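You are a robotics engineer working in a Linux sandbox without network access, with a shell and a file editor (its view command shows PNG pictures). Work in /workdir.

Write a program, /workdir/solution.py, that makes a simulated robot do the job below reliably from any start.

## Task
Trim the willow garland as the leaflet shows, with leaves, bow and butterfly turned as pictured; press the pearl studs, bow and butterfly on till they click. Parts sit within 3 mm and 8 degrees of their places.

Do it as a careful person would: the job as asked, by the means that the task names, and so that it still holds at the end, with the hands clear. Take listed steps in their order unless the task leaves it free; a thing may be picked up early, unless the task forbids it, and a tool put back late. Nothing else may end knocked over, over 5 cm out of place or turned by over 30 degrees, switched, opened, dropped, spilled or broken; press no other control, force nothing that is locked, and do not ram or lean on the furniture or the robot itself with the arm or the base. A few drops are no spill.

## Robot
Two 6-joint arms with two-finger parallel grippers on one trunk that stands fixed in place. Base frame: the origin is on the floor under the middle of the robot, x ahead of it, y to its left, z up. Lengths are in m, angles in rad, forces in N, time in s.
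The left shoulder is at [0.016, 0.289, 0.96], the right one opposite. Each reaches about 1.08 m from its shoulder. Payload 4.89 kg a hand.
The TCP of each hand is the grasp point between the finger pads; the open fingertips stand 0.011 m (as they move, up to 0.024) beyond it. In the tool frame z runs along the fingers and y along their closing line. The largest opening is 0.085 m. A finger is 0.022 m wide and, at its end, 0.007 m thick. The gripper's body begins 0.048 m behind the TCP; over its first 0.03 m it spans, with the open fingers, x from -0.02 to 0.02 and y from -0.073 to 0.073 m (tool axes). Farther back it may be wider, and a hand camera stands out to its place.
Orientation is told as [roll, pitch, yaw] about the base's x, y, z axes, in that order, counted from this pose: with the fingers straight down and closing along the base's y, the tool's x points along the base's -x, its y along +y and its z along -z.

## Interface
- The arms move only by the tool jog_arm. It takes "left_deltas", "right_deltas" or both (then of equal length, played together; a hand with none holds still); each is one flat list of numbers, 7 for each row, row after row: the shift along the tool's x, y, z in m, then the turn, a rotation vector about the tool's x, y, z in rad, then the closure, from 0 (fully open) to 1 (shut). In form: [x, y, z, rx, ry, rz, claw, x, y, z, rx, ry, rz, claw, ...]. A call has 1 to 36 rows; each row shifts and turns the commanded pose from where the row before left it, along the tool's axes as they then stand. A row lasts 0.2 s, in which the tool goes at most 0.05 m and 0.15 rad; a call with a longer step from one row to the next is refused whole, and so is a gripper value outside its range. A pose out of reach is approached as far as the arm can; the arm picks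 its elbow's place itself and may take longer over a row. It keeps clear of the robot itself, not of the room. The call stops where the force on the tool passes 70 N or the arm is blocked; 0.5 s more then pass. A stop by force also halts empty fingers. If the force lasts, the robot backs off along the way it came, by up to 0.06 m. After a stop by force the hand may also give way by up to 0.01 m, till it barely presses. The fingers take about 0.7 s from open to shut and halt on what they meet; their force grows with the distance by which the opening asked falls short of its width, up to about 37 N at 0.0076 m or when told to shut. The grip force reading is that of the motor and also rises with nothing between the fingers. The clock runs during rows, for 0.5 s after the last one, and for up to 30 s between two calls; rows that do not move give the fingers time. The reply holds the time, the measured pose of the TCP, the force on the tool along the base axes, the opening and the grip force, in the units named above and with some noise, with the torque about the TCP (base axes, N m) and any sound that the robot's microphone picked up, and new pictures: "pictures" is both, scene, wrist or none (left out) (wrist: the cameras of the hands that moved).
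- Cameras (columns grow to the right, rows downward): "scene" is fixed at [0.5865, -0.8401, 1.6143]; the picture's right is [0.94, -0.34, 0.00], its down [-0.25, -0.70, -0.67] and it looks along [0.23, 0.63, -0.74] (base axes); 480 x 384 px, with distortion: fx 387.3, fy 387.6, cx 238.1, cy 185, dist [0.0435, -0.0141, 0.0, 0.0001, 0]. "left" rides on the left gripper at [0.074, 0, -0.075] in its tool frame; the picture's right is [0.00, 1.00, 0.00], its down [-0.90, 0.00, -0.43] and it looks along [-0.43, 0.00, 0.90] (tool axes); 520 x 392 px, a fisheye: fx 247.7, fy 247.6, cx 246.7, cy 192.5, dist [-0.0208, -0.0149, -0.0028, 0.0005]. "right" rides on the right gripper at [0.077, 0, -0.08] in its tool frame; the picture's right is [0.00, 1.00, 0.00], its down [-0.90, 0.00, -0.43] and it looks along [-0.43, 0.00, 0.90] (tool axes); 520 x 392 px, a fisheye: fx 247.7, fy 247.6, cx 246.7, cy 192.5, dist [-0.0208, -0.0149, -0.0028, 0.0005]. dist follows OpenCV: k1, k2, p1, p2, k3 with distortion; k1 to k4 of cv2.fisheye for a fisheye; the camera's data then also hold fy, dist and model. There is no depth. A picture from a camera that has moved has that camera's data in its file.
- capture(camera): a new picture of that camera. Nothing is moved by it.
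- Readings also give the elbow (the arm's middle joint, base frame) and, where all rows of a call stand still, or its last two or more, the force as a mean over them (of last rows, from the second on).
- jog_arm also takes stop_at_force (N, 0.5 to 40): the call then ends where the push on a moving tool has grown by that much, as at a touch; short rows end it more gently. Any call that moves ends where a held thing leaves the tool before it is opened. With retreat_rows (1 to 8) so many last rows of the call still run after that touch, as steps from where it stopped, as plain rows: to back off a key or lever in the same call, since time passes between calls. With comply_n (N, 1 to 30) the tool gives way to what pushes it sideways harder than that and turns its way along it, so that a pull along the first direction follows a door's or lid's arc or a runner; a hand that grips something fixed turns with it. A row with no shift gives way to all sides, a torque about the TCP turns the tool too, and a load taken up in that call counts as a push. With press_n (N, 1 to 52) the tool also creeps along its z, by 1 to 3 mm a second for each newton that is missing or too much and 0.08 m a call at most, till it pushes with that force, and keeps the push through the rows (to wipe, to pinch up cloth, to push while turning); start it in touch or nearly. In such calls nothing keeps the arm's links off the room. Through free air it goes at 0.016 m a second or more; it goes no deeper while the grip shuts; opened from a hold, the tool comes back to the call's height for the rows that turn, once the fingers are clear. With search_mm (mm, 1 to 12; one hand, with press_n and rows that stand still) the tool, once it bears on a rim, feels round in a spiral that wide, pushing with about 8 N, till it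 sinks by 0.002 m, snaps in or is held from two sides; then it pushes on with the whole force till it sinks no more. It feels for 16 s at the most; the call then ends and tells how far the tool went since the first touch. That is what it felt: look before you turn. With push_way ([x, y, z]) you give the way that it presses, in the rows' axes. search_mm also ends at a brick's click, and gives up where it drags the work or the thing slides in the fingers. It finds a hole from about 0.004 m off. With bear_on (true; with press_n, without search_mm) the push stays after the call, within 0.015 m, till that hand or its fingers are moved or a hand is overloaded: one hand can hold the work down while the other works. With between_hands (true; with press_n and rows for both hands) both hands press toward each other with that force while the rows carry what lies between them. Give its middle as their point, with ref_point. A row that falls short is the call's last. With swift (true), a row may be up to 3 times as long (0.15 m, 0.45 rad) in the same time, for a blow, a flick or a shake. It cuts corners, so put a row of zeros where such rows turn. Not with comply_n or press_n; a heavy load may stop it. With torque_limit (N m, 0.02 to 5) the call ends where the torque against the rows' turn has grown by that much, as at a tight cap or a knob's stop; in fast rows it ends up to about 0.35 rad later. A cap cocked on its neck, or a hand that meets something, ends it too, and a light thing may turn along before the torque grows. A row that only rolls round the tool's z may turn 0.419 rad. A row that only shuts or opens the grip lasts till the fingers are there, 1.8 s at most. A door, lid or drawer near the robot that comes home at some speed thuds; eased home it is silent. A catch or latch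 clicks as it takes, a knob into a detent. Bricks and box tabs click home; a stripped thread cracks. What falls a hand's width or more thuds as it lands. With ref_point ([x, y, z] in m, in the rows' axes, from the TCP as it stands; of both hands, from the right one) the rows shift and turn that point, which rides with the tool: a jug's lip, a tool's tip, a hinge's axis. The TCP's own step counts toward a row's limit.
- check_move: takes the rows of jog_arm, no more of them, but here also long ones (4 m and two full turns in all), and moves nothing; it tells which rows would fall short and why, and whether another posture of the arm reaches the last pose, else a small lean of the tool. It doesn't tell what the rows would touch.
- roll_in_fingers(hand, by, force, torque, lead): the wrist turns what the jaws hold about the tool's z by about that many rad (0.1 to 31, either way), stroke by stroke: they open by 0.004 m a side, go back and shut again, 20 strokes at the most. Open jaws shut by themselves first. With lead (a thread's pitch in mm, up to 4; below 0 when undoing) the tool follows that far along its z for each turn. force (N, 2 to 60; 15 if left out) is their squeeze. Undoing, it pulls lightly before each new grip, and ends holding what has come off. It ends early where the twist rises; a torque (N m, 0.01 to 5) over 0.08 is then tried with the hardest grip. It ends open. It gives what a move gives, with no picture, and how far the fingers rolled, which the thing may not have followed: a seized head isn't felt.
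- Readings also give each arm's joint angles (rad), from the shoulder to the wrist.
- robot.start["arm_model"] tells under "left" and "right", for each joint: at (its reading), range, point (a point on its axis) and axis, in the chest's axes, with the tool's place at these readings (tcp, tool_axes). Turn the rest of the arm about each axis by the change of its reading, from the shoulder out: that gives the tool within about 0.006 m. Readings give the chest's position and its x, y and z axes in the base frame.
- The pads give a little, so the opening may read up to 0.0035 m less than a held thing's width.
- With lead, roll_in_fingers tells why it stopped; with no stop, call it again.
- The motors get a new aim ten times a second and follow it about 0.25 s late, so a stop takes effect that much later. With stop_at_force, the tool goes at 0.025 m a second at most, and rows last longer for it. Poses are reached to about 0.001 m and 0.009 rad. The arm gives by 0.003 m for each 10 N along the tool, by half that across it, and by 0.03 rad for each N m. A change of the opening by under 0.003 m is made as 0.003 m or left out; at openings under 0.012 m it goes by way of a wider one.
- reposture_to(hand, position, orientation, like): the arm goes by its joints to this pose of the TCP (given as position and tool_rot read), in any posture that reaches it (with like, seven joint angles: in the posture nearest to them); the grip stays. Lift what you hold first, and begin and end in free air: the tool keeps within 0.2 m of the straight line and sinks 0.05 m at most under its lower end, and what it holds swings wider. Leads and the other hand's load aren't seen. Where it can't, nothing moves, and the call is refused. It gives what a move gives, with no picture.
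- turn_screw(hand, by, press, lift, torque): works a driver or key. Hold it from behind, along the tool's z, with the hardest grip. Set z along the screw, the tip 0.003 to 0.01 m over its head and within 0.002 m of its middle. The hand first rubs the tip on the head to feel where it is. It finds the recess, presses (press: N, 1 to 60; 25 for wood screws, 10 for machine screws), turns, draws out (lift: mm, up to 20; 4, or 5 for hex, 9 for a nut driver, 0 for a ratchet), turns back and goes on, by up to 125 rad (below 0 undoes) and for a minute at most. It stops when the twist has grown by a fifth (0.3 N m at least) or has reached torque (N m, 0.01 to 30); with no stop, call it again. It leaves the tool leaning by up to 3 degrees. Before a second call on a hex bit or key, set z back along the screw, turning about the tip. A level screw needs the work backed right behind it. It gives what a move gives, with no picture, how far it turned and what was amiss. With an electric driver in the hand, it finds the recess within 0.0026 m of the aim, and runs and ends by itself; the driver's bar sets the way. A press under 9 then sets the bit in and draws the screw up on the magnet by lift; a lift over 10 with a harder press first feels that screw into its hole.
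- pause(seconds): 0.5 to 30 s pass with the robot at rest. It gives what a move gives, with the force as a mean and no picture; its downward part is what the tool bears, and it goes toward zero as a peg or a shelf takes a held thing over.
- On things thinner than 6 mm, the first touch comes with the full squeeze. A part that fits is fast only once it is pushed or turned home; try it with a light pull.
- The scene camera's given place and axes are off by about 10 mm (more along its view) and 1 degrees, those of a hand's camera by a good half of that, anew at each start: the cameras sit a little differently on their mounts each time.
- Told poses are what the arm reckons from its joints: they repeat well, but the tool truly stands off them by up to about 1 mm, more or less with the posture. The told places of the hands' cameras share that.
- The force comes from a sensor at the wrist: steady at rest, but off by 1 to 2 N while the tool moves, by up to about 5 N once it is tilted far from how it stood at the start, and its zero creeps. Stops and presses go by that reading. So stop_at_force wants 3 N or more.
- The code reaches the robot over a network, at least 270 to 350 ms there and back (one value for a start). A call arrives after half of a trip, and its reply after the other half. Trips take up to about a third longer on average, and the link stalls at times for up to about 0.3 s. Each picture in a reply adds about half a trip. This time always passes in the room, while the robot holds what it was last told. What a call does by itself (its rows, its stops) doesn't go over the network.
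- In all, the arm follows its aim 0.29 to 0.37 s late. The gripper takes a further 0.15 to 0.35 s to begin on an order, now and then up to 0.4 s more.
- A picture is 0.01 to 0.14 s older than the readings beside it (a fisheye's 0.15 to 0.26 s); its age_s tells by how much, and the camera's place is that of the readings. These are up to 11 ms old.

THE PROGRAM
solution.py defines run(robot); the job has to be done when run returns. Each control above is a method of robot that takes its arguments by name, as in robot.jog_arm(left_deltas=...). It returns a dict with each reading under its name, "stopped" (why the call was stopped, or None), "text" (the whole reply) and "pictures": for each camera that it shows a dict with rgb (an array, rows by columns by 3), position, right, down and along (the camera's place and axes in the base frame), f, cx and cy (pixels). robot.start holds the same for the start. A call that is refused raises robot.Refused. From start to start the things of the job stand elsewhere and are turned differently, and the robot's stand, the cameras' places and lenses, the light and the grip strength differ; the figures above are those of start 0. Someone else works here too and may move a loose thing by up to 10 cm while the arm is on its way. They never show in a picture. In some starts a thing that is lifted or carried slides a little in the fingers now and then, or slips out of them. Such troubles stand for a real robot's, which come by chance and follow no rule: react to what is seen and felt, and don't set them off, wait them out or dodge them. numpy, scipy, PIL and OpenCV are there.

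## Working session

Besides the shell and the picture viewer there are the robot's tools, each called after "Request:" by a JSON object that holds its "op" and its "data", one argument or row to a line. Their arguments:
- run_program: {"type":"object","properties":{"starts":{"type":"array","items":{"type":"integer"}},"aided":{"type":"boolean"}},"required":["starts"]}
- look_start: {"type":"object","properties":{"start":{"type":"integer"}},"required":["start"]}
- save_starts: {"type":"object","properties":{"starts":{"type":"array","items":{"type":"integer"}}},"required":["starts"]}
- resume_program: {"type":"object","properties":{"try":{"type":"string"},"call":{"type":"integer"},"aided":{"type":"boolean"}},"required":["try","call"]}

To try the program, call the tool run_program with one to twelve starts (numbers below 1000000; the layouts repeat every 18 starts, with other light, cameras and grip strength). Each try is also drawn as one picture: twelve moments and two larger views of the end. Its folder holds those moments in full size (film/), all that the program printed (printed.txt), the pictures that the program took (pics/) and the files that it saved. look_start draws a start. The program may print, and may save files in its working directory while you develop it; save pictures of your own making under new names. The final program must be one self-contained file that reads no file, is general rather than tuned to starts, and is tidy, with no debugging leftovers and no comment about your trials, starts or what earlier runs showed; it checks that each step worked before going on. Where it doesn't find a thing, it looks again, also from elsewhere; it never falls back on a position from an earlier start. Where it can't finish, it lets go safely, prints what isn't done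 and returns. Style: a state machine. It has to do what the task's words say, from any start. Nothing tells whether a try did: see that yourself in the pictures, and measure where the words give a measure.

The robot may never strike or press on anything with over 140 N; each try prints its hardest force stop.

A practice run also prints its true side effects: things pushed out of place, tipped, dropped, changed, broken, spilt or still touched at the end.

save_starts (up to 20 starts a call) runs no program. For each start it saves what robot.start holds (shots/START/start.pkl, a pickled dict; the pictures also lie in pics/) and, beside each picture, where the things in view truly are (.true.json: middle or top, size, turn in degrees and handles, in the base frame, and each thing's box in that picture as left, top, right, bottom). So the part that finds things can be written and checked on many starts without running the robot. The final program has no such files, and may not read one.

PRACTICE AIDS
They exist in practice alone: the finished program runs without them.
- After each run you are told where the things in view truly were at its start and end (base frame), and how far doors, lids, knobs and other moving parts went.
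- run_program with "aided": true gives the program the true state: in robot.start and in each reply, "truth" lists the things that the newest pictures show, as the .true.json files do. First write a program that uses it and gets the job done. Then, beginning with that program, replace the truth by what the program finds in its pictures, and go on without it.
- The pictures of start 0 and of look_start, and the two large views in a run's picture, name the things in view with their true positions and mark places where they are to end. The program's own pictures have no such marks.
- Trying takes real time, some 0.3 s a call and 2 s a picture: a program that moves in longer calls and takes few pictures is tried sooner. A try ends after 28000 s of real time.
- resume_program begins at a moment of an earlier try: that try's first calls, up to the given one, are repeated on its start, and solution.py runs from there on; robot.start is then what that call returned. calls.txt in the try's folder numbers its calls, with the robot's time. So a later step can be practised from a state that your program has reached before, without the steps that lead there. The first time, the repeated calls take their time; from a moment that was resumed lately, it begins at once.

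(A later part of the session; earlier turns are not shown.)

View /workdir/v/m0.png

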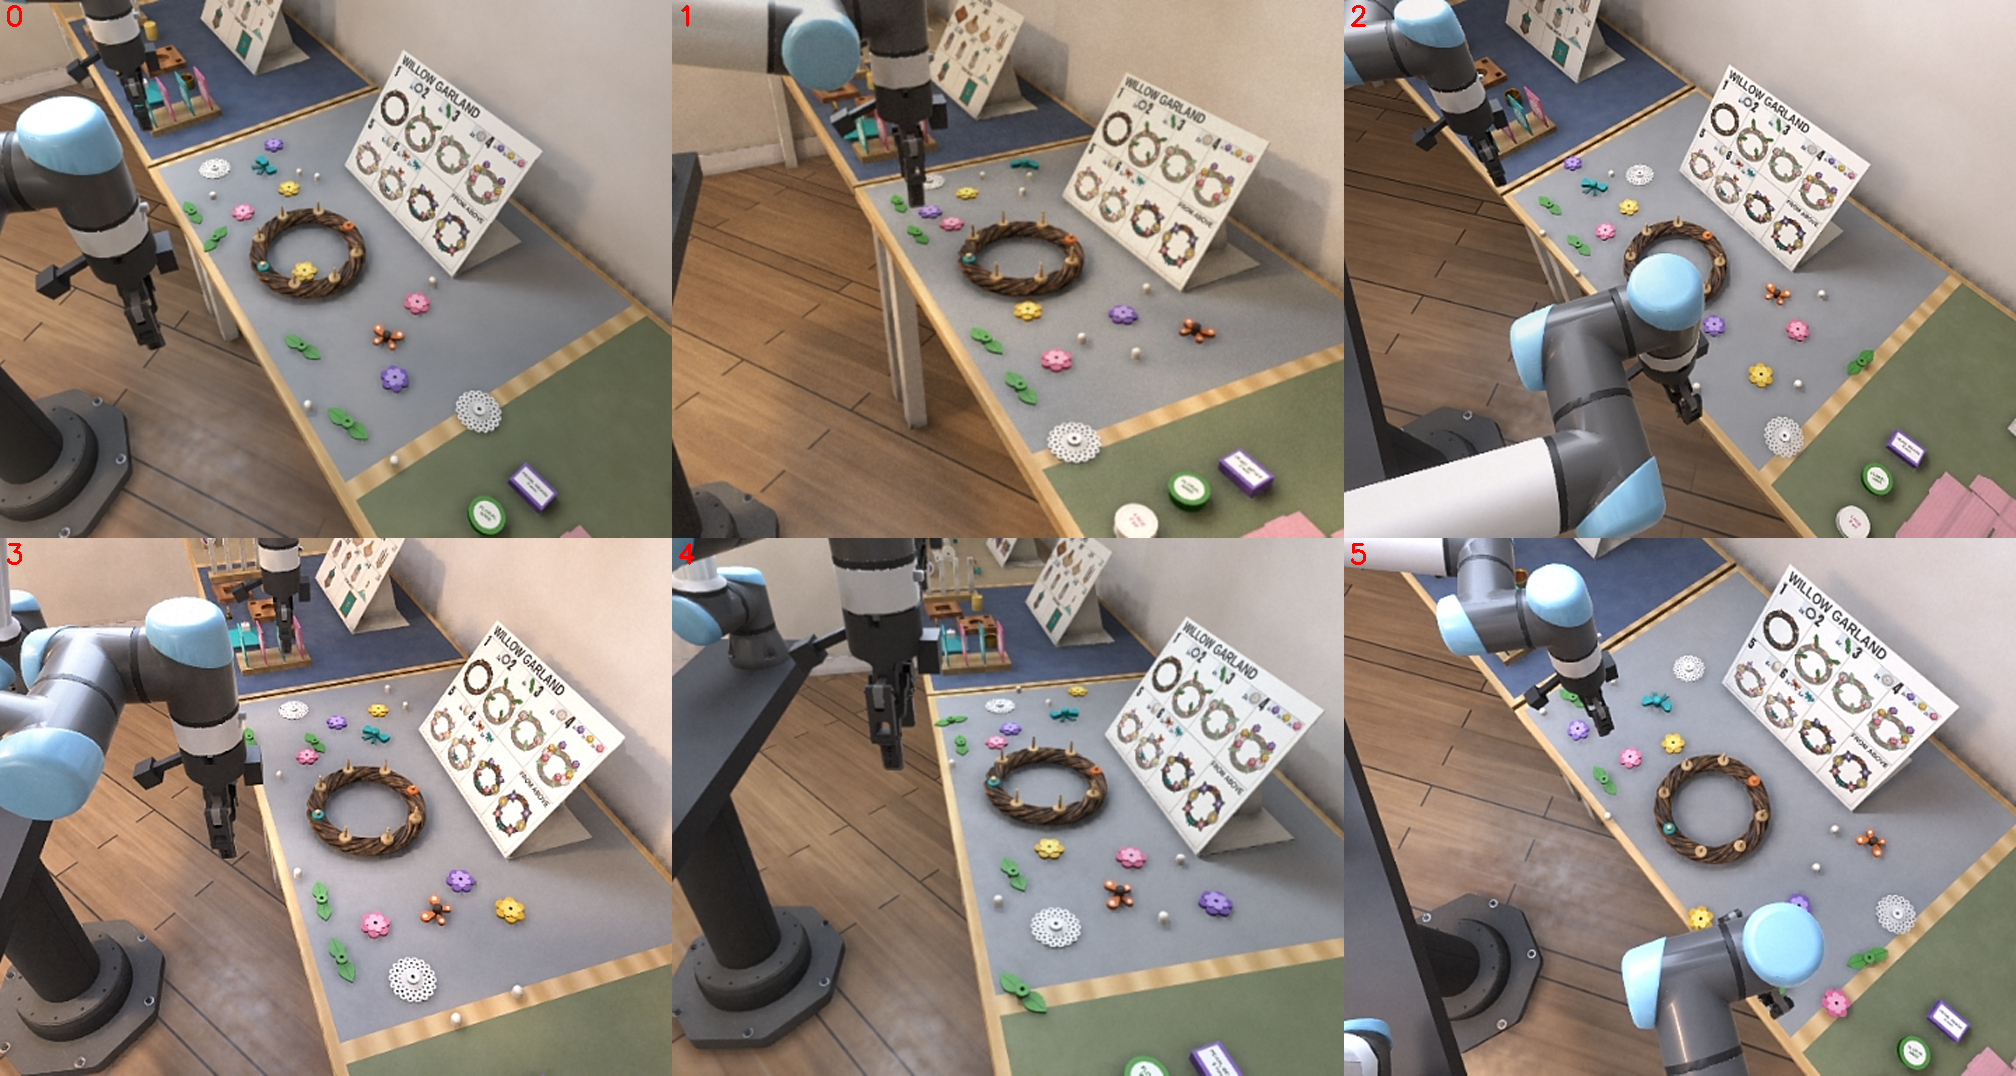

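View /workdir/v/m1.png

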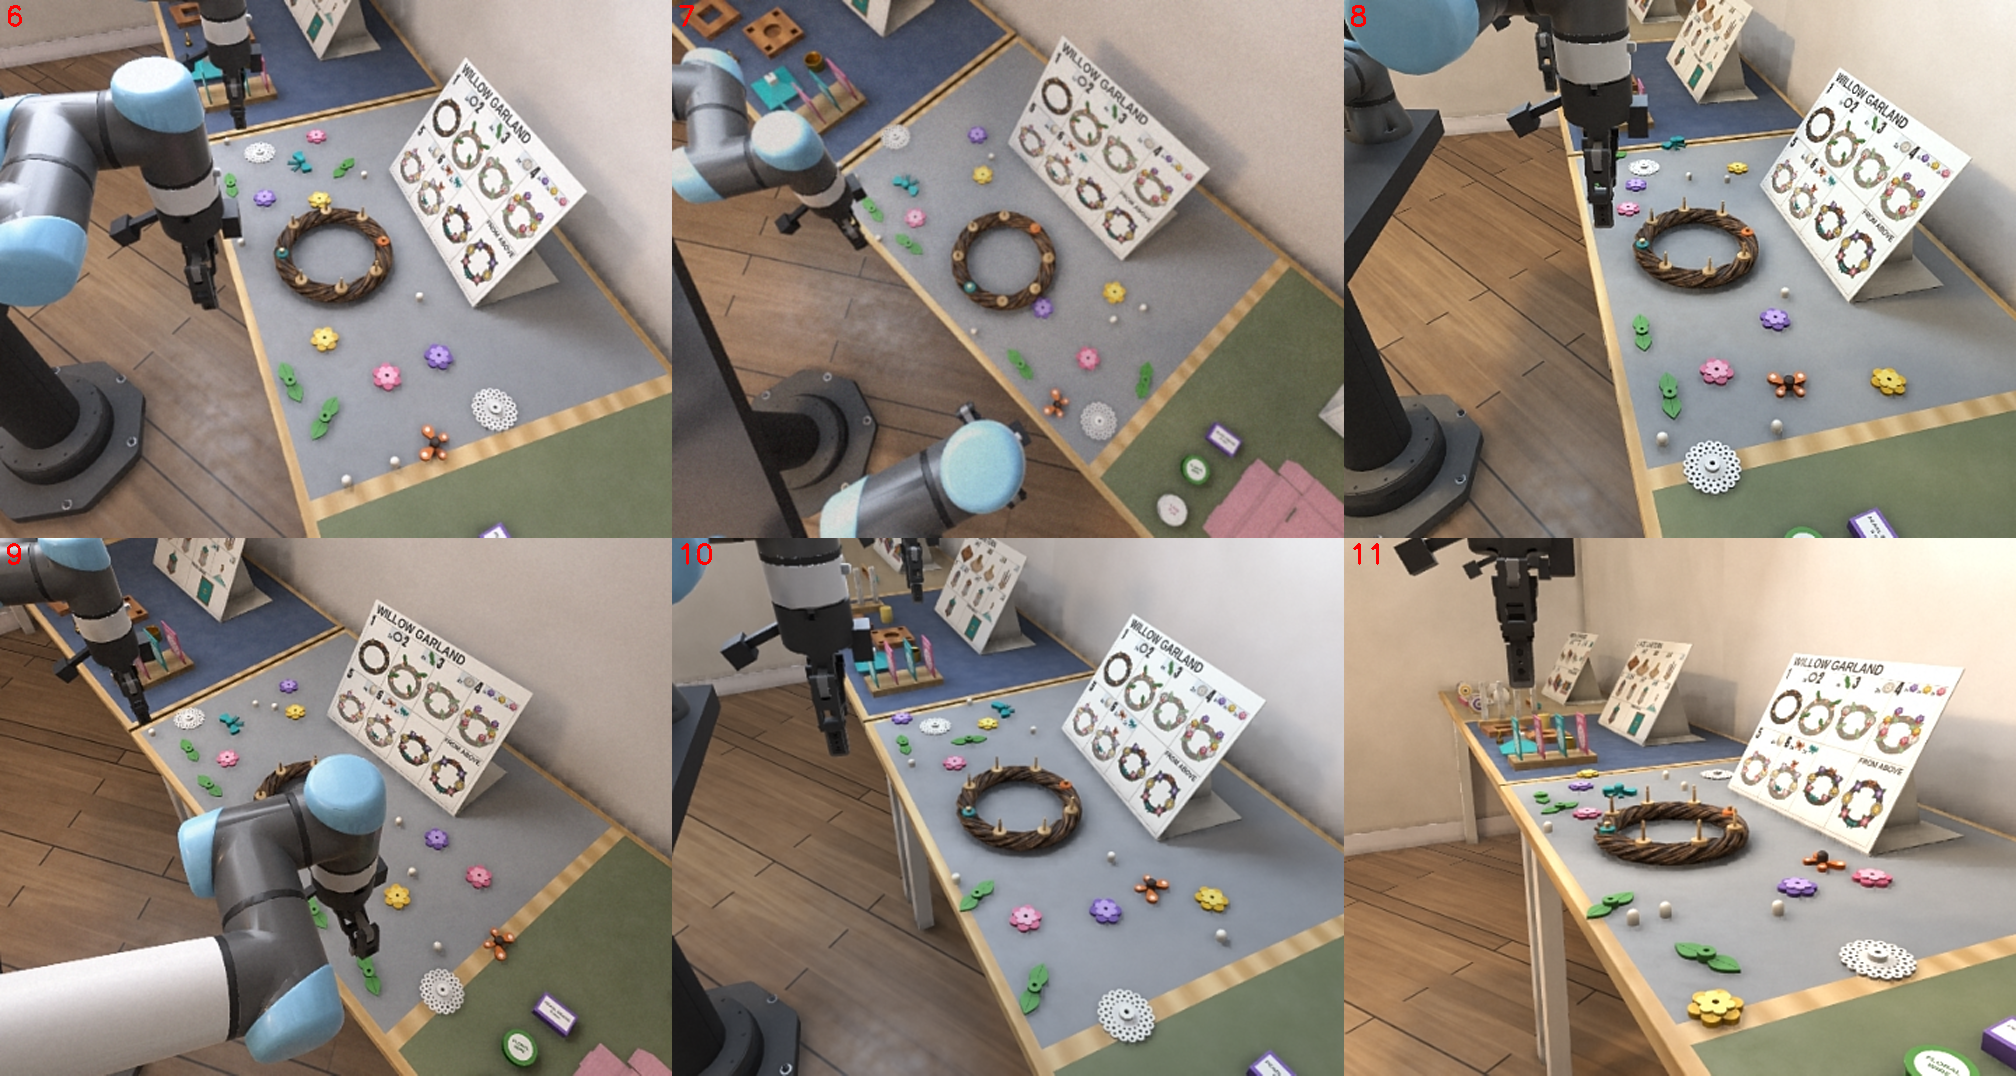

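View /workdir/v/m2.png

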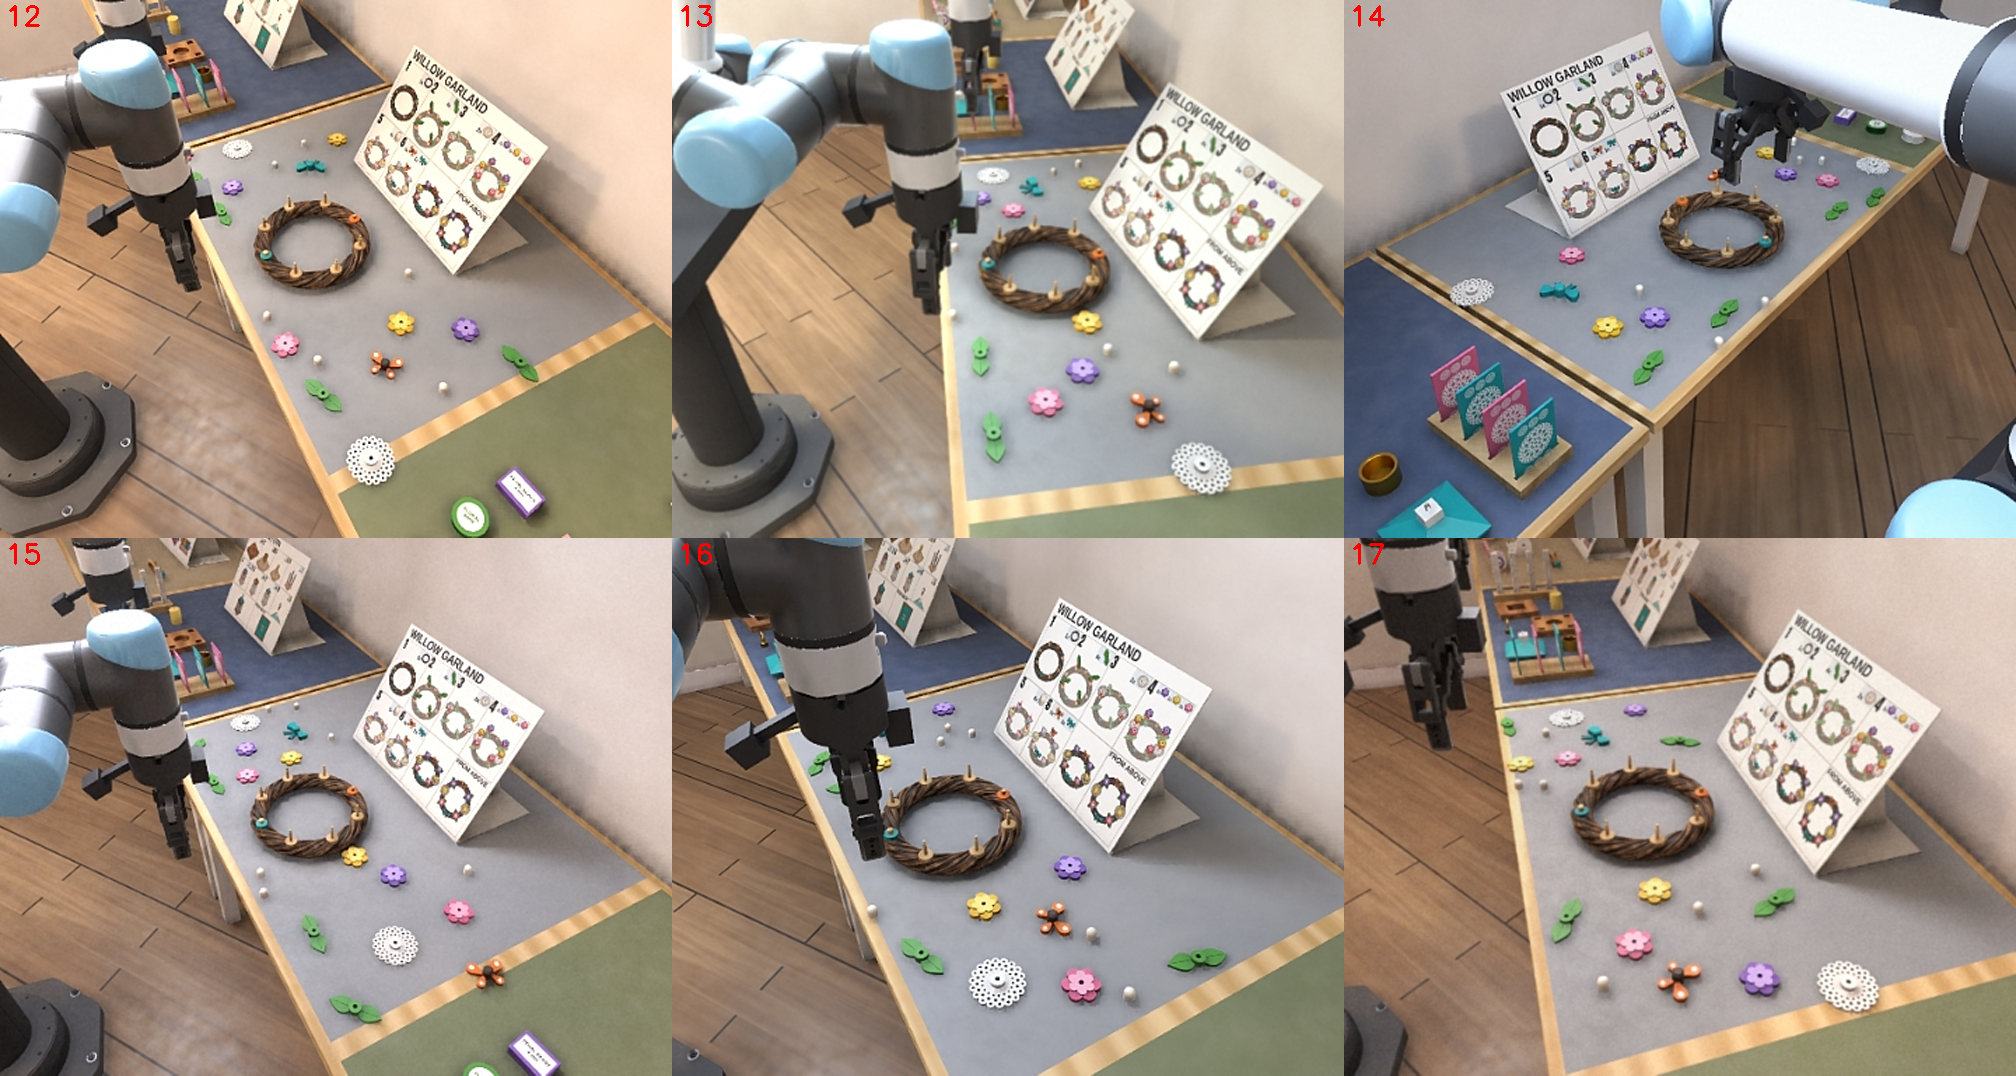

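```bash
cd /workdir; mkdir -p dev; cat > dev/kin.py <<'EOF'
import numpy as np, cv2, math
from scipy.spatial.transform import Rotation as Rot
R0=np.diag([-1.,1.,-1.])
def rv(v): return Rot.from_rotvec(v).as_matrix()
def rpy2R(r): return Rot.from_euler('xyz',r).as_matrix()@R0
def R2rpy(R): return Rot.from_matrix(R@R0.T).as_euler('xyz')
def Rz(a): return rv([0,0,a])
def Ry(a): return rv([0,a,0])
def rays(pic,uv):
    uv=np.asarray(uv,float).reshape(-1,1,2)
    K=np.array([[pic['f'],0,pic['cx']],[0,pic['fy'],pic['cy']],[0,0,1]])
    D=np.array(pic['dist'],float)
    n=(cv2.fisheye.undistortPoints(uv,K,D) if pic['model']=='fisheye' else cv2.undistortPoints(uv,K,D)).reshape(-1,2)
    C=np.array([pic['right'],pic['down'],pic['along']]).T
    d=np.c_[n,np.ones(len(n))]@C.T
    return d/np.linalg.norm(d,axis=1)[:,None]
def onplane(pic,uv,z):
    d=rays(pic,uv); p=np.array(pic['position'])
    return p+d*((z-p[2])/d[:,2])[:,None]
def project(pic,P):
    C=np.array([pic['right'],pic['down'],pic['along']]).T
    c=(np.asarray(P,float)-np.array(pic['position']))@C
    D=pic['dist']
    r=np.hypot(c[...,0],c[...,1])+1e-12
    if pic['model']=='fisheye':
        t=np.arctan2(r,c[...,2]); t2=t*t
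        s=t*(1+t2*(D[0]+t2*(D[1]+t2*(D[2]+t2*D[3]))))/r
    else:
        t2=(r/c[...,2])**2
        s=(1+t2*(D[0]+t2*(D[1]+t2*D[4])))/c[...,2]
    return np.stack([pic['cx']+pic['f']*s*c[...,0],pic['cy']+pic['fy']*s*c[...,1]],-1)
class Chain:
    def __init__(s,m,chest):
        s.at=np.array(m['at']); s.pt=np.array(m['point'])+chest; s.ax=np.array(m['axis']); s.rng=np.array(m['range'])
        s.tcp=np.array(m['tcp'])+chest; s.R=np.array(m['tool_axes']).T
        s.idx=[0,1,3,4,5,6]
    def fk(s,q):
        R=np.eye(3); t=np.zeros(3); P=[];A=[]
        for i in s.idx:
            a=s.ax[i]/np.linalg.norm(s.ax[i])
            P.append(R@s.pt[i]+t); A.append(R@a)
            Q=rv(a*(q[i]-s.at[i]))
            t=R@(s.pt[i]-Q@s.pt[i])+t; R=R@Q
        return R@s.tcp+t,R@s.R,np.array(P),np.array(A)
    def ik(s,p,R,q0=None):
        q=np.array(s.at if q0 is None else q0,float)
        for _ in range(100):
            pp,RR,P,A=s.fk(q)
            e=np.r_[p-pp,Rot.from_matrix(R@RR.T).as_rotvec()]
            if np.linalg.norm(e)<1e-5: return q
            J=np.r_[np.cross(A,pp-P).T,A.T]
            dq=np.linalg.solve(J.T@J+1e-5*np.eye(6),J.T@e)
            dq*=min(1,0.3/np.abs(dq).max())
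            q[s.idx]+=dq; q=np.clip(q,s.rng[:,0],s.rng[:,1])
        return None
EOF
cat > dev/t1.py <<'EOF'
import sys,pickle,json; sys.path.insert(0,'dev')
from kin import *
np.set_printoptions(precision=3,suppress=True,linewidth=150)
s=pickle.load(open('shots/0/start.pkl','rb'))
sc=s['pictures']['scene']
print(onplane(sc,[[740/3,355/3],[973/3,595/3],[1115/3,517/3],[565/3,358/3],[830/3,720/3],[320/3,357/3],[770/3,1145/3]],0.74))
print(onplane(sc,[[865/3,108/3],[1162/3,325/3]],0.94))
import matplotlib; matplotlib.use('Agg'); import matplotlib.pyplot as plt
fig,ax=plt.subplots(figsize=(12,9))
for i in range(18):
    s=pickle.load(open(f'shots/{i}/start.pkl','rb'))
    print(i,s['left_position'],s['right_position'],s['left_tool_rot'],s['chest position'],s['arm_model']['left']['point'][0],s['pictures']['left']['f'],s['pictures']['left']['rgb'].shape, s['pictures']['right']['f'],s['pictures']['left']['model'],s['pictures']['scene']['position'])
    th={}
    for c in ['scene','left','right']:
        for t in json.load(open(f'shots/{i}/pics/000_{c}.true.json'))['things']:
            th[(t['name'],tuple(t['centre']))]=t
    for (n,c),t in th.items():
        col={'wi':'brown','le':'g','la':'c','pi':'pink','ye':'y','pu':'purple','pe':'k'}[n[:2]]
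        ax.plot(-c[1],c[0],'o',color=col)
    print('    z',set(t['foot_top_z'][0] for t in th.values()), 'tilt',set(t['tilt'] for t in th.values()))
for sy in (1,-1):
    ax.add_patch(plt.Circle((sy*0.42,0.06),0.926,fill=False))
ax.set_aspect('equal'); ax.set_xlim(-0.6,0.8); ax.set_ylim(0.4,1.2); ax.grid()
plt.savefig('v/a.png')
EOF
python3 dev/t1.py
```

```text
[[ 0.995  0.191  0.74 ]
 [ 1.076 -0.237  0.74 ]
 [ 1.265 -0.193  0.74 ]
 [ 0.797  0.257  0.74 ]
 [ 0.885 -0.323  0.74 ]
 [ 0.524  0.357  0.74 ]
 [ 0.705 -0.628  0.74 ]]
[[ 1.205  0.337  0.94 ]
 [ 1.29  -0.14   0.94 ]]Traceback (most recent call last):
  File "/workdir/dev/t1.py", line 8, in <module>
    import matplotlib; matplotlib.use('Agg'); import matplotlib.pyplot as plt
    ^^^^^^^^^^^^^^^^^
ModuleNotFoundError: No module named 'matplotlib'
```

```bash
cd /workdir; pip list 2>/dev/null; cat > dev/t1.py <<'EOF'
import sys,pickle,json; sys.path.insert(0,'dev')
from kin import *
np.set_printoptions(precision=3,suppress=True,linewidth=150)
im=np.full((800,1400,3),255,np.uint8)
def px(x,y): return (int((0.6-y)*1000),int((1.2-x)*1000))
for i in range(18):
    s=pickle.load(open(f'shots/{i}/start.pkl','rb'))
    P=s['pictures']
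    print(i,s['left_position'],s['right_position'],s['chest position'],P['left']['f'],P['left']['cx'],P['left']['cy'],P['left']['rgb'].shape, P['right']['f'],P['left']['model'],P['scene']['position'])
    th={}
    for c in ['scene','left','right']:
        for t in json.load(open(f'shots/{i}/pics/000_{c}.true.json'))['things']:
            th[(t['name'],tuple(t['centre']))]=t
    for (n,c),t in th.items():
        col={'wi':(0,50,100),'le':(0,160,0),'la':(200,200,0),'pi':(200,130,255),'ye':(0,200,230),'pu':(200,0,130),'pe':(0,0,0)}[n[:2]]
        cv2.circle(im,px(c[0],c[1]),5,col,-1)
        if n[:2]=='wi': cv2.circle(im,px(c[0],c[1]),100,col,1)
    o=[]
    for h in ('left','right'):
        R=rpy2R(s[h+'_tool_rot']); o.append((P[h]['position']-s[h+'_position'])@R); o.append(P[h]['along']@R)
    print('    z',set(t['foot_top_z'][0] for t in th.values()), 'tilt',set(t['tilt'] for t in th.values()),*o)
for sy in (1,-1): cv2.circle(im,px(0.06,sy*0.42),926,(255,0,0),1)
for x in np.arange(0.4,1.21,0.1): cv2.line(im,px(x,0.6),px(x,-0.8),(220,220,220)); cv2.putText(im,'%.1f'%x,px(x,0.6),0,0.5,(0,0,0))
for y in np.arange(-0.8,0.61,0.1): cv2.line(im,px(0.4,y),px(1.2,y),(220,220,220)); cv2.putText(im,'%.1f'%y,px(0.41,y),0,0.5,(0,0,0))
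cv2.line(im,px(0.995,0.191),px(1.076,-0.237),(0,0,255),2)
cv2.imwrite('v/a.png',im)
EOF
python3 dev/t1.py
```

```text
0 [0.5484, 0.1162, 1.022] [0.5018, -0.3731, 1.0382] [-0.0002, 0.0001, 0.9599] 247.7 246.7 192.5 (392, 520, 3) 247.7 fisheye [ 0.587 -0.84   1.614]
    z {0.74} tilt {0} [ 0.075 -0.001 -0.075] [-0.429 -0.001  0.903] [ 0.077 -0.    -0.08 ] [-0.429 -0.002  0.903]
1 [0.6275, 0.2285, 1.0056] [0.5889, -0.2573, 1.0582] [-0.0001, 0.0, 0.96] 247.7 246.7 192.5 (392, 520, 3) 247.7 fisheye [ 0.511 -1.19   1.533]
    z {0.74} tilt {0} [ 0.077  0.    -0.08 ] [-0.431  0.     0.902] [ 0.076  0.    -0.08 ] [-0.431 -0.     0.902]
2 [0.5416, 0.1432, 1.0449] [0.6236, -0.3806, 1.019] [0.0, 0.0, 0.9601] 247.7 246.7 192.5 (392, 520, 3) 247.7 fisheye [ 0.504 -0.568  1.687]
    z {0.74} tilt {0} [ 0.077  0.    -0.08 ] [-0.43  -0.     0.903] [ 0.076  0.001 -0.08 ] [-0.429 -0.001  0.903]
3 [0.6639, 0.2338, 0.999] [0.5694, -0.3077, 1.0248] [-0.0001, 0.0, 0.9599] 247.7 246.7 192.5 (392, 520, 3) 247.7 fisheye [ 0.665 -0.801  1.558]
    z {0.74} tilt {0} [ 0.077 -0.001 -0.08 ] [-0.428  0.     0.904] [ 0.077 -0.001 -0.08 ] [-0.429 -0.     0.903]
4 [0.5418, 0.1452, 1.0589] [0.5956, -0.4673, 1.0844] [-0.0001, 0.0001, 0.9601] 247.7 246.7 192.5 (392, 520, 3) 247.7 fisheye [ 0.724 -1.01   1.406]
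    z {0.74} tilt {0} [ 0.077  0.    -0.08 ] [-0.43   0.001  0.903] [ 0.077  0.001 -0.08 ] [-0.431  0.001  0.902]
5 [0.6423, 0.0756, 0.9904] [0.6615, -0.4253, 1.0023] [0.0, -0.0, 0.96] 247.7 246.7 192.5 (392, 520, 3) 247.7 fisheye [ 0.542 -0.426  1.796]
    z {0.74} tilt {0} [ 0.077 -0.    -0.08 ] [-0.43  -0.     0.903] [ 0.078 -0.    -0.08 ] [-0.429 -0.001  0.903]
6 [0.6502, 0.1567, 0.9984] [0.6026, -0.2814, 1.0555] [0.0001, -0.0, 0.9602] 247.7 246.7 192.5 (392, 520, 3) 247.7 fisheye [ 0.694 -0.743  1.628]
    z {0.74} tilt {0} [ 0.076 -0.001 -0.08 ] [-0.431  0.002  0.902] [ 0.077 -0.    -0.08 ] [-0.431  0.002  0.902]
7 [0.5474, 0.1211, 0.9912] [0.562, -0.3537, 1.0636] [0.0001, -0.0, 0.9599] 247.7 246.7 192.5 (392, 520, 3) 247.7 fisheye [ 0.604 -0.328  1.805]
    z {0.74} tilt {0} [ 0.077  0.    -0.08 ] [-0.431  0.001  0.902] [ 0.076  0.    -0.08 ] [-0.432  0.002  0.902]
8 [0.5396, 0.1517, 1.028] [0.6603, -0.3295, 1.0531] [0.0, -0.0, 0.9601] 247.7 246.7 192.5 (392, 520, 3) 247.7 fisheye [ 0.716 -0.908  1.405]
    z {0.74} tilt {0} [ 0.076  0.    -0.08 ] [-0.431  0.     0.902] [ 0.076 -0.    -0.08 ] [-0.43   0.     0.903]
9 [0.5433, 0.1377, 1.0266] [0.6725, -0.3822, 1.0012] [-0.0001, 0.0001, 0.9602] 247.7 246.7 192.5 (392, 520, 3) 247.7 fisheye [ 0.521 -0.63   1.66 ]
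    z {0.74} tilt {0} [ 0.077 -0.    -0.08 ] [-0.43  -0.001  0.903] [ 0.078 -0.    -0.08 ] [-0.431 -0.001  0.903]
10 [0.6568, 0.3016, 1.0752] [0.509, -0.2345, 1.0937] [0.0, -0.0002, 0.9598] 247.7 246.7 192.5 (392, 520, 3) 247.7 fisheye [ 0.554 -0.853  1.451]
    z {0.74} tilt {0} [ 0.077  0.001 -0.08 ] [-0.429 -0.     0.904] [ 0.077  0.    -0.08 ] [-0.429 -0.002  0.903]
11 [0.6223, 0.2411, 1.0611] [0.6238, -0.3793, 1.0372] [-0.0, -0.0, 0.9599] 247.7 246.7 192.5 (392, 520, 3) 247.7 fisheye [ 0.64  -0.988  1.088]
    z {0.74} tilt {0} [ 0.078  0.    -0.08 ] [-0.433  0.001  0.901] [ 0.077  0.    -0.081] [-0.431  0.001  0.902]
12 [0.5499, 0.1068, 1.029] [0.5748, -0.3281, 1.0311] [-0.0, 0.0001, 0.96] 247.7 246.7 192.5 (392, 520, 3) 247.7 fisheye [ 0.643 -0.856  1.59 ]
    z {0.74} tilt {0} [ 0.077 -0.001 -0.081] [-0.43   0.     0.903] [ 0.078 -0.001 -0.08 ] [-0.431 -0.     0.902]
13 [0.6526, 0.187, 0.9967] [0.6615, -0.3564, 0.9884] [0.0002, -0.0, 0.9601] 247.7 246.7 192.5 (392, 520, 3) 247.7 fisheye [ 0.789 -0.934  1.47 ]
    z {0.74} tilt {0} [ 0.078  0.001 -0.08 ] [-0.43  -0.     0.903] [ 0.077  0.001 -0.081] [-0.43  -0.001  0.903]
14 [0.5256, 0.1945, 1.0918] [0.6877, -0.3801, 1.0116] [0.0, -0.0001, 0.96] 247.7 246.7 192.5 (392, 520, 3) 247.7 fisheye [-0.052  0.82   1.569]
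    z {0.74} tilt {0} [ 0.077 -0.001 -0.081] [-0.429  0.001  0.903] [ 0.077 -0.    -0.08 ] [-0.428  0.     0.903]
15 [0.5511, 0.1018, 1.0803] [0.5881, -0.3035, 1.0082] [-0.0001, -0.0, 0.9599] 247.7 246.7 192.5 (392, 520, 3) 247.7 fisheye [ 0.637 -0.886  1.537]
    z {0.74} tilt {0} [ 0.077  0.001 -0.081] [-0.429 -0.     0.903] [ 0.076  0.001 -0.081] [-0.43  -0.001  0.903]
16 [0.6021, 0.1908, 0.999] [0.6579, -0.3387, 1.057] [-0.0, 0.0001, 0.96] 247.7 246.7 192.5 (392, 520, 3) 247.7 fisheye [ 0.658 -0.794  1.435]
    z {0.74} tilt {0} [ 0.077  0.    -0.08 ] [-0.429  0.     0.903] [ 0.076  0.001 -0.08 ] [-0.429 -0.001  0.903]
17 [0.536, 0.1628, 1.071] [0.5929, -0.2504, 1.0593] [0.0001, -0.0, 0.9602] 247.7 246.7 192.5 (392, 520, 3) 247.7 fisheye [ 0.772 -0.865  1.392]
    z {0.74} tilt {0} [ 0.077  0.001 -0.08 ] [-0.43  -0.     0.903] [ 0.076  0.001 -0.08 ] [-0.429 -0.     0.903]
```

View /workdir/v/a.png

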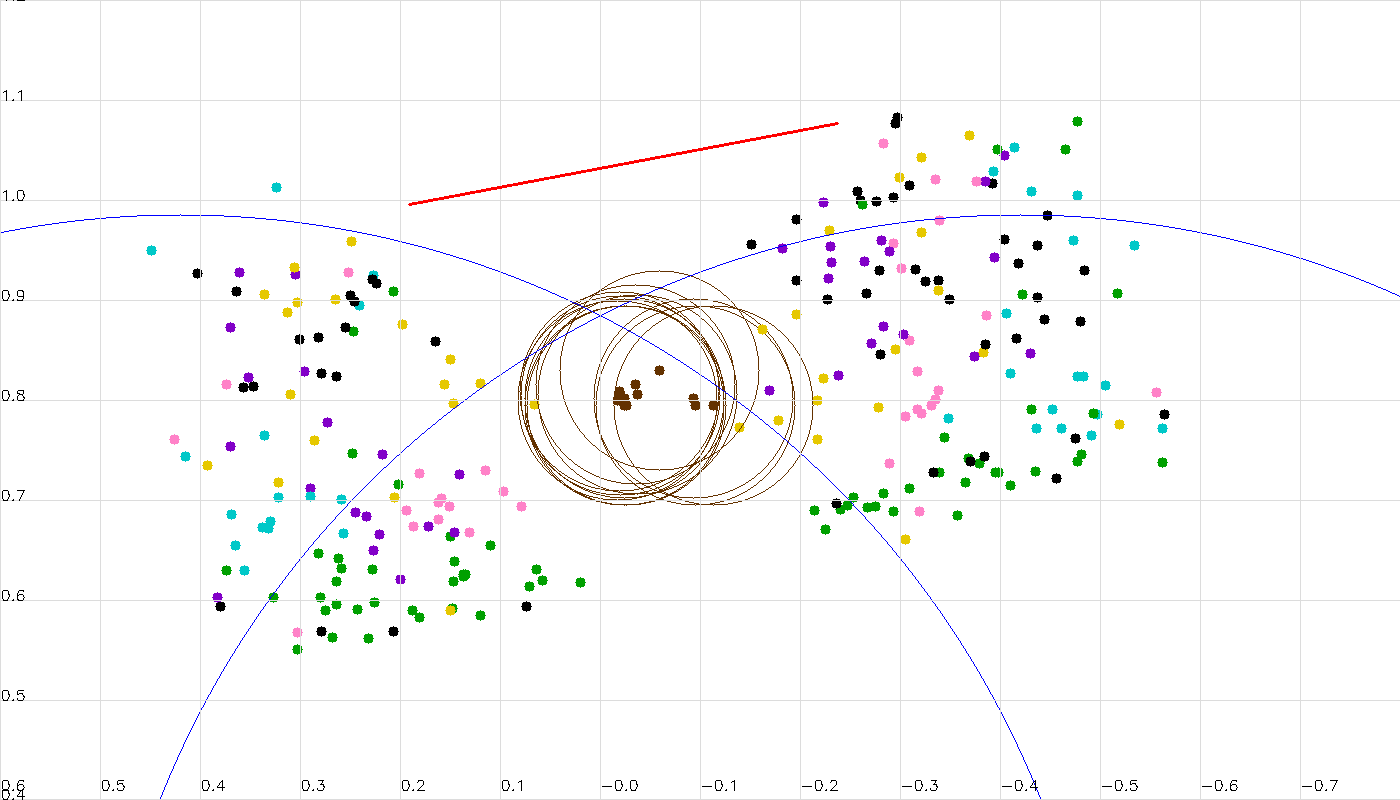

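```bash
cd /workdir; cat > dev/mv.py <<'EOF'
import pickle
class Hand:
    def __init__(s,robot,name):
        s.r=robot; s.n=name; s.claw=0.0; s.upd(robot.start)
        s.claw=float(np.clip(1-robot.start[name+'_gripper_width']/0.085,0,1))
        s.ch=Chain(robot.start['arm_model'][name],np.array(robot.start['chest position']))
    def upd(s,o):
        s.o=o; s.p=np.array(o[s.n+'_position']); s.R=rpy2R(o[s.n+'_tool_rot']); s.w=o[s.n+'_gripper_width']; s.f=np.array(o[s.n+'_ft_force'])
    def rows(s,p,R,step=0.04,ast=0.13,claw=None):
        d=np.array(p)-s.p; w=Rot.from_matrix(s.R.T@R).as_rotvec()
        n=max(1,int(np.ceil(max(np.linalg.norm(d)/step,np.linalg.norm(w)/ast))))
        out=[]; Rc=s.R
        for i in range(n):
            out.append(list(Rc.T@d/n)+list(w/n)+[s.claw]); Rc=Rc@rv(w/n)
        return out
    def jog(s,rows,**kw):
        o=s.r.jog_arm(**{s.n+'_deltas':[float(x) for r in rows for x in r]},**kw); s.upd(o); return o
    def go(s,p,R=None,step=0.04,wait=0,**kw):
        R=s.R if R is None else R
        rows=s.rows(p,R,step)+[[0]*6+[s.claw]]*wait
        while len(rows)>36:
            s.jog(rows[:36]); rows=rows[36:]
        o=s.jog(rows,**kw)
        print(s.n,'t=%.1f'%o['time'],'err',np.round((s.p-p)*1000,1),np.round(Rot.from_matrix(s.R@R.T).as_rotvec(),3),'F',s.f,'w',s.w,o['stopped'])
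        return o
    def grip(s,w,wait=2,**kw):
        s.claw=float(np.clip(1-w/0.085,0,1))
        o=s.jog([[0]*6+[s.claw]]*wait,**kw); print(s.n,'grip',w,'->',s.w,o[s.n+'_gripper_force'],'t',o['time']); return o
def ori(yaw,tilt=0.): return Rz(yaw)@Ry(-tilt)@R0
EOF
cat > dev/e1.py <<'EOF'
import os,sys
def run(robot):
    print(os.getcwd(),os.listdir('.'),os.path.exists('/workdir/dev'),sys.version)
    print([a for a in dir(robot) if not a.startswith('_')])
    L=Hand(robot,'left'); R=Hand(robot,'right')
    log=[]
    def snap(h,tag):
        o=robot.capture(camera=h.n); log.append((tag,o)); 
    rows=R.rows([0.99,-0.42,0.76],ori(0),step=0.2)
    print(robot.check_move(right_deltas=[float(x) for r in rows for x in r])['text'])
    rows=R.rows([0.98,-0.42,0.76],ori(0),step=0.2)
    print(robot.check_move(right_deltas=[float(x) for r in rows for x in r])['text'])
    o=R.go([0.85,-0.13,0.98],ori(0.19,0.5),wait=2); print(o['text']); snap(R,'leaf0')
    print(log[-1][1]['text'],log[-1][1].keys())
    for y in (-0.17,-0.06,0.04,0.13):
        for (x,z) in ((1.03,0.93),(0.99,0.84)):
            R.go([x-0.19*y,y,z],ori(0.19,0.7),wait=2); snap(R,'leaf')
    R.go([0.85,-0.10,0.98],ori(0.19,0.2),wait=2); snap(R,'ring')
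    R.go([0.86,-0.10,0.90],ori(0.19,0.0),wait=2); snap(R,'ring')
    pickle.dump(log,open('log.pkl','wb'))
EOF
cat dev/kin.py dev/mv.py dev/e1.py > solution.py
python3 - <<'EOF'
import sys,pickle,json; sys.path.insert(0,'/workdir/dev')
from kin import *
s=pickle.load(open('/workdir/shots/0/start.pkl','rb'))
sc=s['pictures']['scene']
# top corners of the leaflet, assuming it is a rectangle
A,B=onplane(sc,[[740/3,355/3],[973/3,595/3]],0.74); u=(B-A)/np.linalg.norm(B-A)
for P,uv in ((A,[865/3,108/3]),(B,[1162/3,325/3])):
    d=rays(sc,[uv])[0]; t=((P-sc['position'])@u)/(d@u); print(P,sc['position']+t*d)
EOF
```

```text
[0.99468851 0.19121589 0.74      ] [1.14283519 0.21935454 1.00733077]
[ 1.07597448 -0.23674526  0.74      ] [ 1.22042978 -0.20930775  1.0064646 ]
```

```bash
cd /workdir; cat > dev/e1.py <<'EOF'
import os,sys
def run(robot):
    print(os.getcwd(),os.listdir('.'),os.path.exists('/workdir/dev'),sys.version)
    print([a for a in dir(robot) if not a.startswith('_')])
    L=Hand(robot,'left'); R=Hand(robot,'right')
    log=[]
    def snap(h,tag):
        o=robot.capture(camera=h.n); log.append((tag,o)); pickle.dump(log,open('log.pkl','wb'))
    rows=R.rows([0.99,-0.42,0.76],ori(0),step=0.2)
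    print(robot.check_move(right_deltas=[float(x) for r in rows for x in r])['text'])
    rows=R.rows([0.98,-0.42,0.76],ori(0),step=0.2)
    print(robot.check_move(right_deltas=[float(x) for r in rows for x in r])['text'])
    o=R.go([0.85,-0.13,0.98],ori(0.19,0.5),wait=2); print(o['text']); snap(R,'leaf0')
    print(log[-1][1]['text'],log[-1][1].keys())
    for y in (-0.17,-0.07):
        for (x,z) in ((0.99,0.90),(0.96,0.83)):
            R.go([x-0.19*y,y,z],ori(0.19,0.75),wait=2); snap(R,'leaf')
    R.go([0.88,-0.10,0.98],ori(0.19,0.2),wait=2); snap(R,'ring')
    R.go([0.86,-0.10,0.90],ori(0.19,0.0),wait=2); snap(R,'ring')
    R.go([0.82,-0.19,0.85],ori(0.19,0.0),wait=2); snap(R,'ring')
    R.go([0.75,-0.12,0.85],ori(0.19,0.0),wait=2); snap(R,'ring')
    R.go([0.74,-0.12,0.82],ori(0.19,0.6),wait=2); snap(R,'ring')
    R.go([0.74,-0.3,0.9],ori(0.19,0.0),wait=2)
    R.go([0.89,-0.32,0.80],ori(0.,0.0),wait=2); snap(R,'part')
    R.go([0.74,-0.31,0.80],ori(0.,0.0),wait=2); snap(R,'part')
    R.go([0.79,-0.54,0.80],ori(0.,0.0),wait=2); snap(R,'part')
    R.go([0.95,-0.53,0.80],ori(0.,0.0),wait=2); snap(R,'part')
    R.go([0.6,-0.4,1.0],ori(0.,0.0),wait=2)
    L.go([0.85,0.13,0.98],ori(0.19,0.5),wait=2); snap(L,'leaf0')
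    for y in (0.15,0.05):
        for (x,z) in ((0.99,0.90),(0.96,0.83)):
            L.go([x-0.19*y,y,z],ori(0.19,0.75),wait=2); snap(L,'leaf')
    L.go([0.85,0.13,0.92],ori(0.0,0.2),wait=2)
    L.go([0.80,0.22,0.80],ori(0.,0.0),wait=2); snap(L,'part')
    L.go([0.80,0.22,0.90],ori(0.,0.0),wait=2); snap(L,'part')
EOF
cat dev/kin.py dev/mv.py dev/e1.py > solution.py
```

```text
(no output)
```

Request:
{"op": "run_program", "data": {
  "starts": [0],
  "aided": true
}}

```text
start 0: the program ran to its end; ended at 69 s after 47 calls; force stops 0; side effects: none; picture: runs/002_start0/film.png
truly, at the start (base frame, m): willow ring middle [0.794, -0.095, 0.772], turned -77.0 degrees; leaf pair middle [0.618, 0.02, 0.745], turned 44.0 degrees; leaf pair middle [0.585, 0.12, 0.745], turned 104.0 degrees; leaf pair middle [0.712, -0.31, 0.745], turned -56.0 degrees; leaf pair middle [0.738, -0.478, 0.745], turned -58.0 degrees; lace frill middle [0.666, 0.257, 0.745], turned -70.0 degrees; lace frill middle [0.955, -0.534, 0.745], turned 158.0 degrees; pink wooden flower middle [0.694, 0.079, 0.745], turned -66.0 degrees; pink wooden flower middle [0.957, -0.293, 0.745], turned 172.0 degrees; yellow wooden flower middle [0.772, -0.139, 0.745], turned -70.0 degrees; yellow wooden flower middle [0.817, 0.12, 0.745], turned 4.0 degrees; purple wooden flower middle [0.847, -0.43, 0.745], turned -43.0 degrees; purple wooden flower middle [0.829, 0.296, 0.745], turned -104.0 degrees; pearl stud middle [0.858, 0.164, 0.749], turned 45.0 degrees; pearl stud middle [1.008, -0.257, 0.749], turned 34.0 degrees; pearl stud middle [0.785, -0.564, 0.749], turned -147.0 degrees
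truly, at the end (base frame, m): willow ring middle [0.794, -0.095, 0.772], turned -77.0 degrees; leaf pair middle [0.618, 0.02, 0.745], turned 44.0 degrees; leaf pair middle [0.585, 0.12, 0.745], turned 104.0 degrees; leaf pair middle [0.712, -0.31, 0.745], turned -56.0 degrees; leaf pair middle [0.738, -0.478, 0.745], turned -58.0 degrees; lace frill middle [0.666, 0.257, 0.745], turned -70.0 degrees; lace frill middle [0.955, -0.534, 0.745], turned 158.0 degrees; pink wooden flower middle [0.694, 0.079, 0.745], turned -66.0 degrees; pink wooden flower middle [0.957, -0.293, 0.745], turned 172.0 degrees; yellow wooden flower middle [0.772, -0.139, 0.745], turned -70.0 degrees; yellow wooden flower middle [0.817, 0.12, 0.745], turned 4.0 degrees; purple wooden flower middle [0.847, -0.43, 0.745], turned -43.0 degrees; purple wooden flower middle [0.829, 0.296, 0.745], turned -104.0 degrees; pearl stud middle [0.858, 0.164, 0.749], turned 45.0 degrees; pearl stud middle [1.008, -0.257, 0.749], turned 34.0 degrees; pearl stud middle [0.785, -0.564, 0.749], turned -147.0 degrees
t_mean force: [2.32, -0.19, -1.01]
right_wrist_torque: [0.03, 0.1, 0.03]
right_gripper_width: 0.0852
right_gripper_force: 0.1
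right_joint angles: [0.194, 0.67, 0.0, 1.288, 2.459, 1.578, 0.005]
right_elbow: [0.318, -0.3619, 1.2929]
right joints allow a turn about the tool's z of: [2.967, -2.967]
chest position: [-0.0002, 0.0001, 0.9599]
chest axes: [[1.0, 0.0001, 0.0], [-0.0001, 1.0, 0.0], [0.0, 0.0, 1.0]]
taken dict_keys(['stopped', 'text', 'taken', 'truth', 'pictures'])
right t=7.2 err [ 0.1  0.8 -0.7] [0.003 0.001 0.001] F [ 1.5 -0.3 -1.5] w 0.0852 None
right t=9.5 err [0.2 0.3 0.5] [0.003 0.001 0.001] F [ 2.  -0.8 -1.7] w 0.0852 None
right t=12.3 err [-0.7  0.4 -0.6] [0.003 0.001 0.001] F [ 1.8 -0.9 -2.2] w 0.0852 None
right t=14.8 err [ 0.3 -0.7  0.2] [-0.005  0.     0.   ] F [ 2.1 -0.4 -1.7] w 0.0852 None
right t=17.7 err [-0.5 -0.2  0.4] [ 0.    -0.001  0.004] F [ 1.   0.2 -0.8] w 0.0852 None
right t=20.3 err [ 0.6 -0.1 -0.1] [-0.002  0.002 -0.003] F [0.5 0.  0.5] w 0.0852 None
right t=22.9 err [-0.1  0.1 -0.1] [ 0.002  0.    -0.003] F [ 0.3 -0.2 -0.6] w 0.0852 None
right t=25.5 err [-0.3  0.1 -0.4] [ 0.002 -0.002  0.005] F [ 0.7 -0.1 -0.8] w 0.0852 None
right t=28.4 err [ 0.2 -0.8 -0.4] [-0.     0.001 -0.   ] F [ 1.6 -0.5 -1.4] w 0.0852 None
right t=31.4 err [-0.6  0.4  0.5] [-0.     0.002 -0.001] F [ 0.2  0.5 -0.7] w 0.0852 None
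right t=33.8 err [ 0.5 -0.3  0.3] [-0.002 -0.003 -0.002] F [ 0.4 -0.2 -0.4] w 0.0852 None
right t=36.6 err [ 0.1 -0.1  0.4] [-0.002 -0.003 -0.002] F [ 0.7 -0.4 -0.6] w 0.0852 None
right t=39.9 err [ 1.2 -0.3 -0.7] [ 0.003  0.003 -0.   ] F [ 0.3 -0.1 -0.1] w 0.0852 None
right t=42.7 err [-0.4  0.7 -0.1] [0. 0. 0.] F [ 0.2 -0.3 -0.2] w 0.0852 None
right t=46.9 err [-0.8 -0.4  0. ] [ 0.    -0.002  0.   ] F [ 0.8 -0.2 -0.2] w 0.0852 None
left t=49.9 err [-0.3 -0.3 -0.4] [ 0.003  0.002 -0.   ] F [ 0.1 -0.6 -2.7] w 0.0852 None
left t=52.7 err [ 0.2  0.  -0.1] [-0.006 -0.005 -0.001] F [ 1.1 -1.  -2.2] w 0.0852 None
left t=55.1 err [-0.7 -0.2 -0.2] [-0.002  0.005  0.001] F [ 1.1 -0.4 -2.2] w 0.0852 None
left t=57.9 err [ 0.  -0.4  0.5] [0.006 0.    0.   ] F [ 0.9 -0.2 -3.2] w 0.0852 None
left t=60.3 err [ 0.5  0.1 -0.5] [-0.001 -0.001 -0.001] F [ 1.2 -0.4 -2.9] w 0.0852 None
left t=63.2 err [-0.2 -0.1  0.5] [-0.002  0.001 -0.001] F [ 1.1 -0.4 -0.6] w 0.0852 None
left t=65.5 err [0.  0.3 0.2] [ 0.005 -0.003  0.002] F [0.7 0.2 0.1] w 0.0852 None
left t=68.0 err [ 0.2  0.1 -0.2] [-0.004 -0.     0.002] F [ 0.5  0.1 -0.7] w 0.0852 None
```

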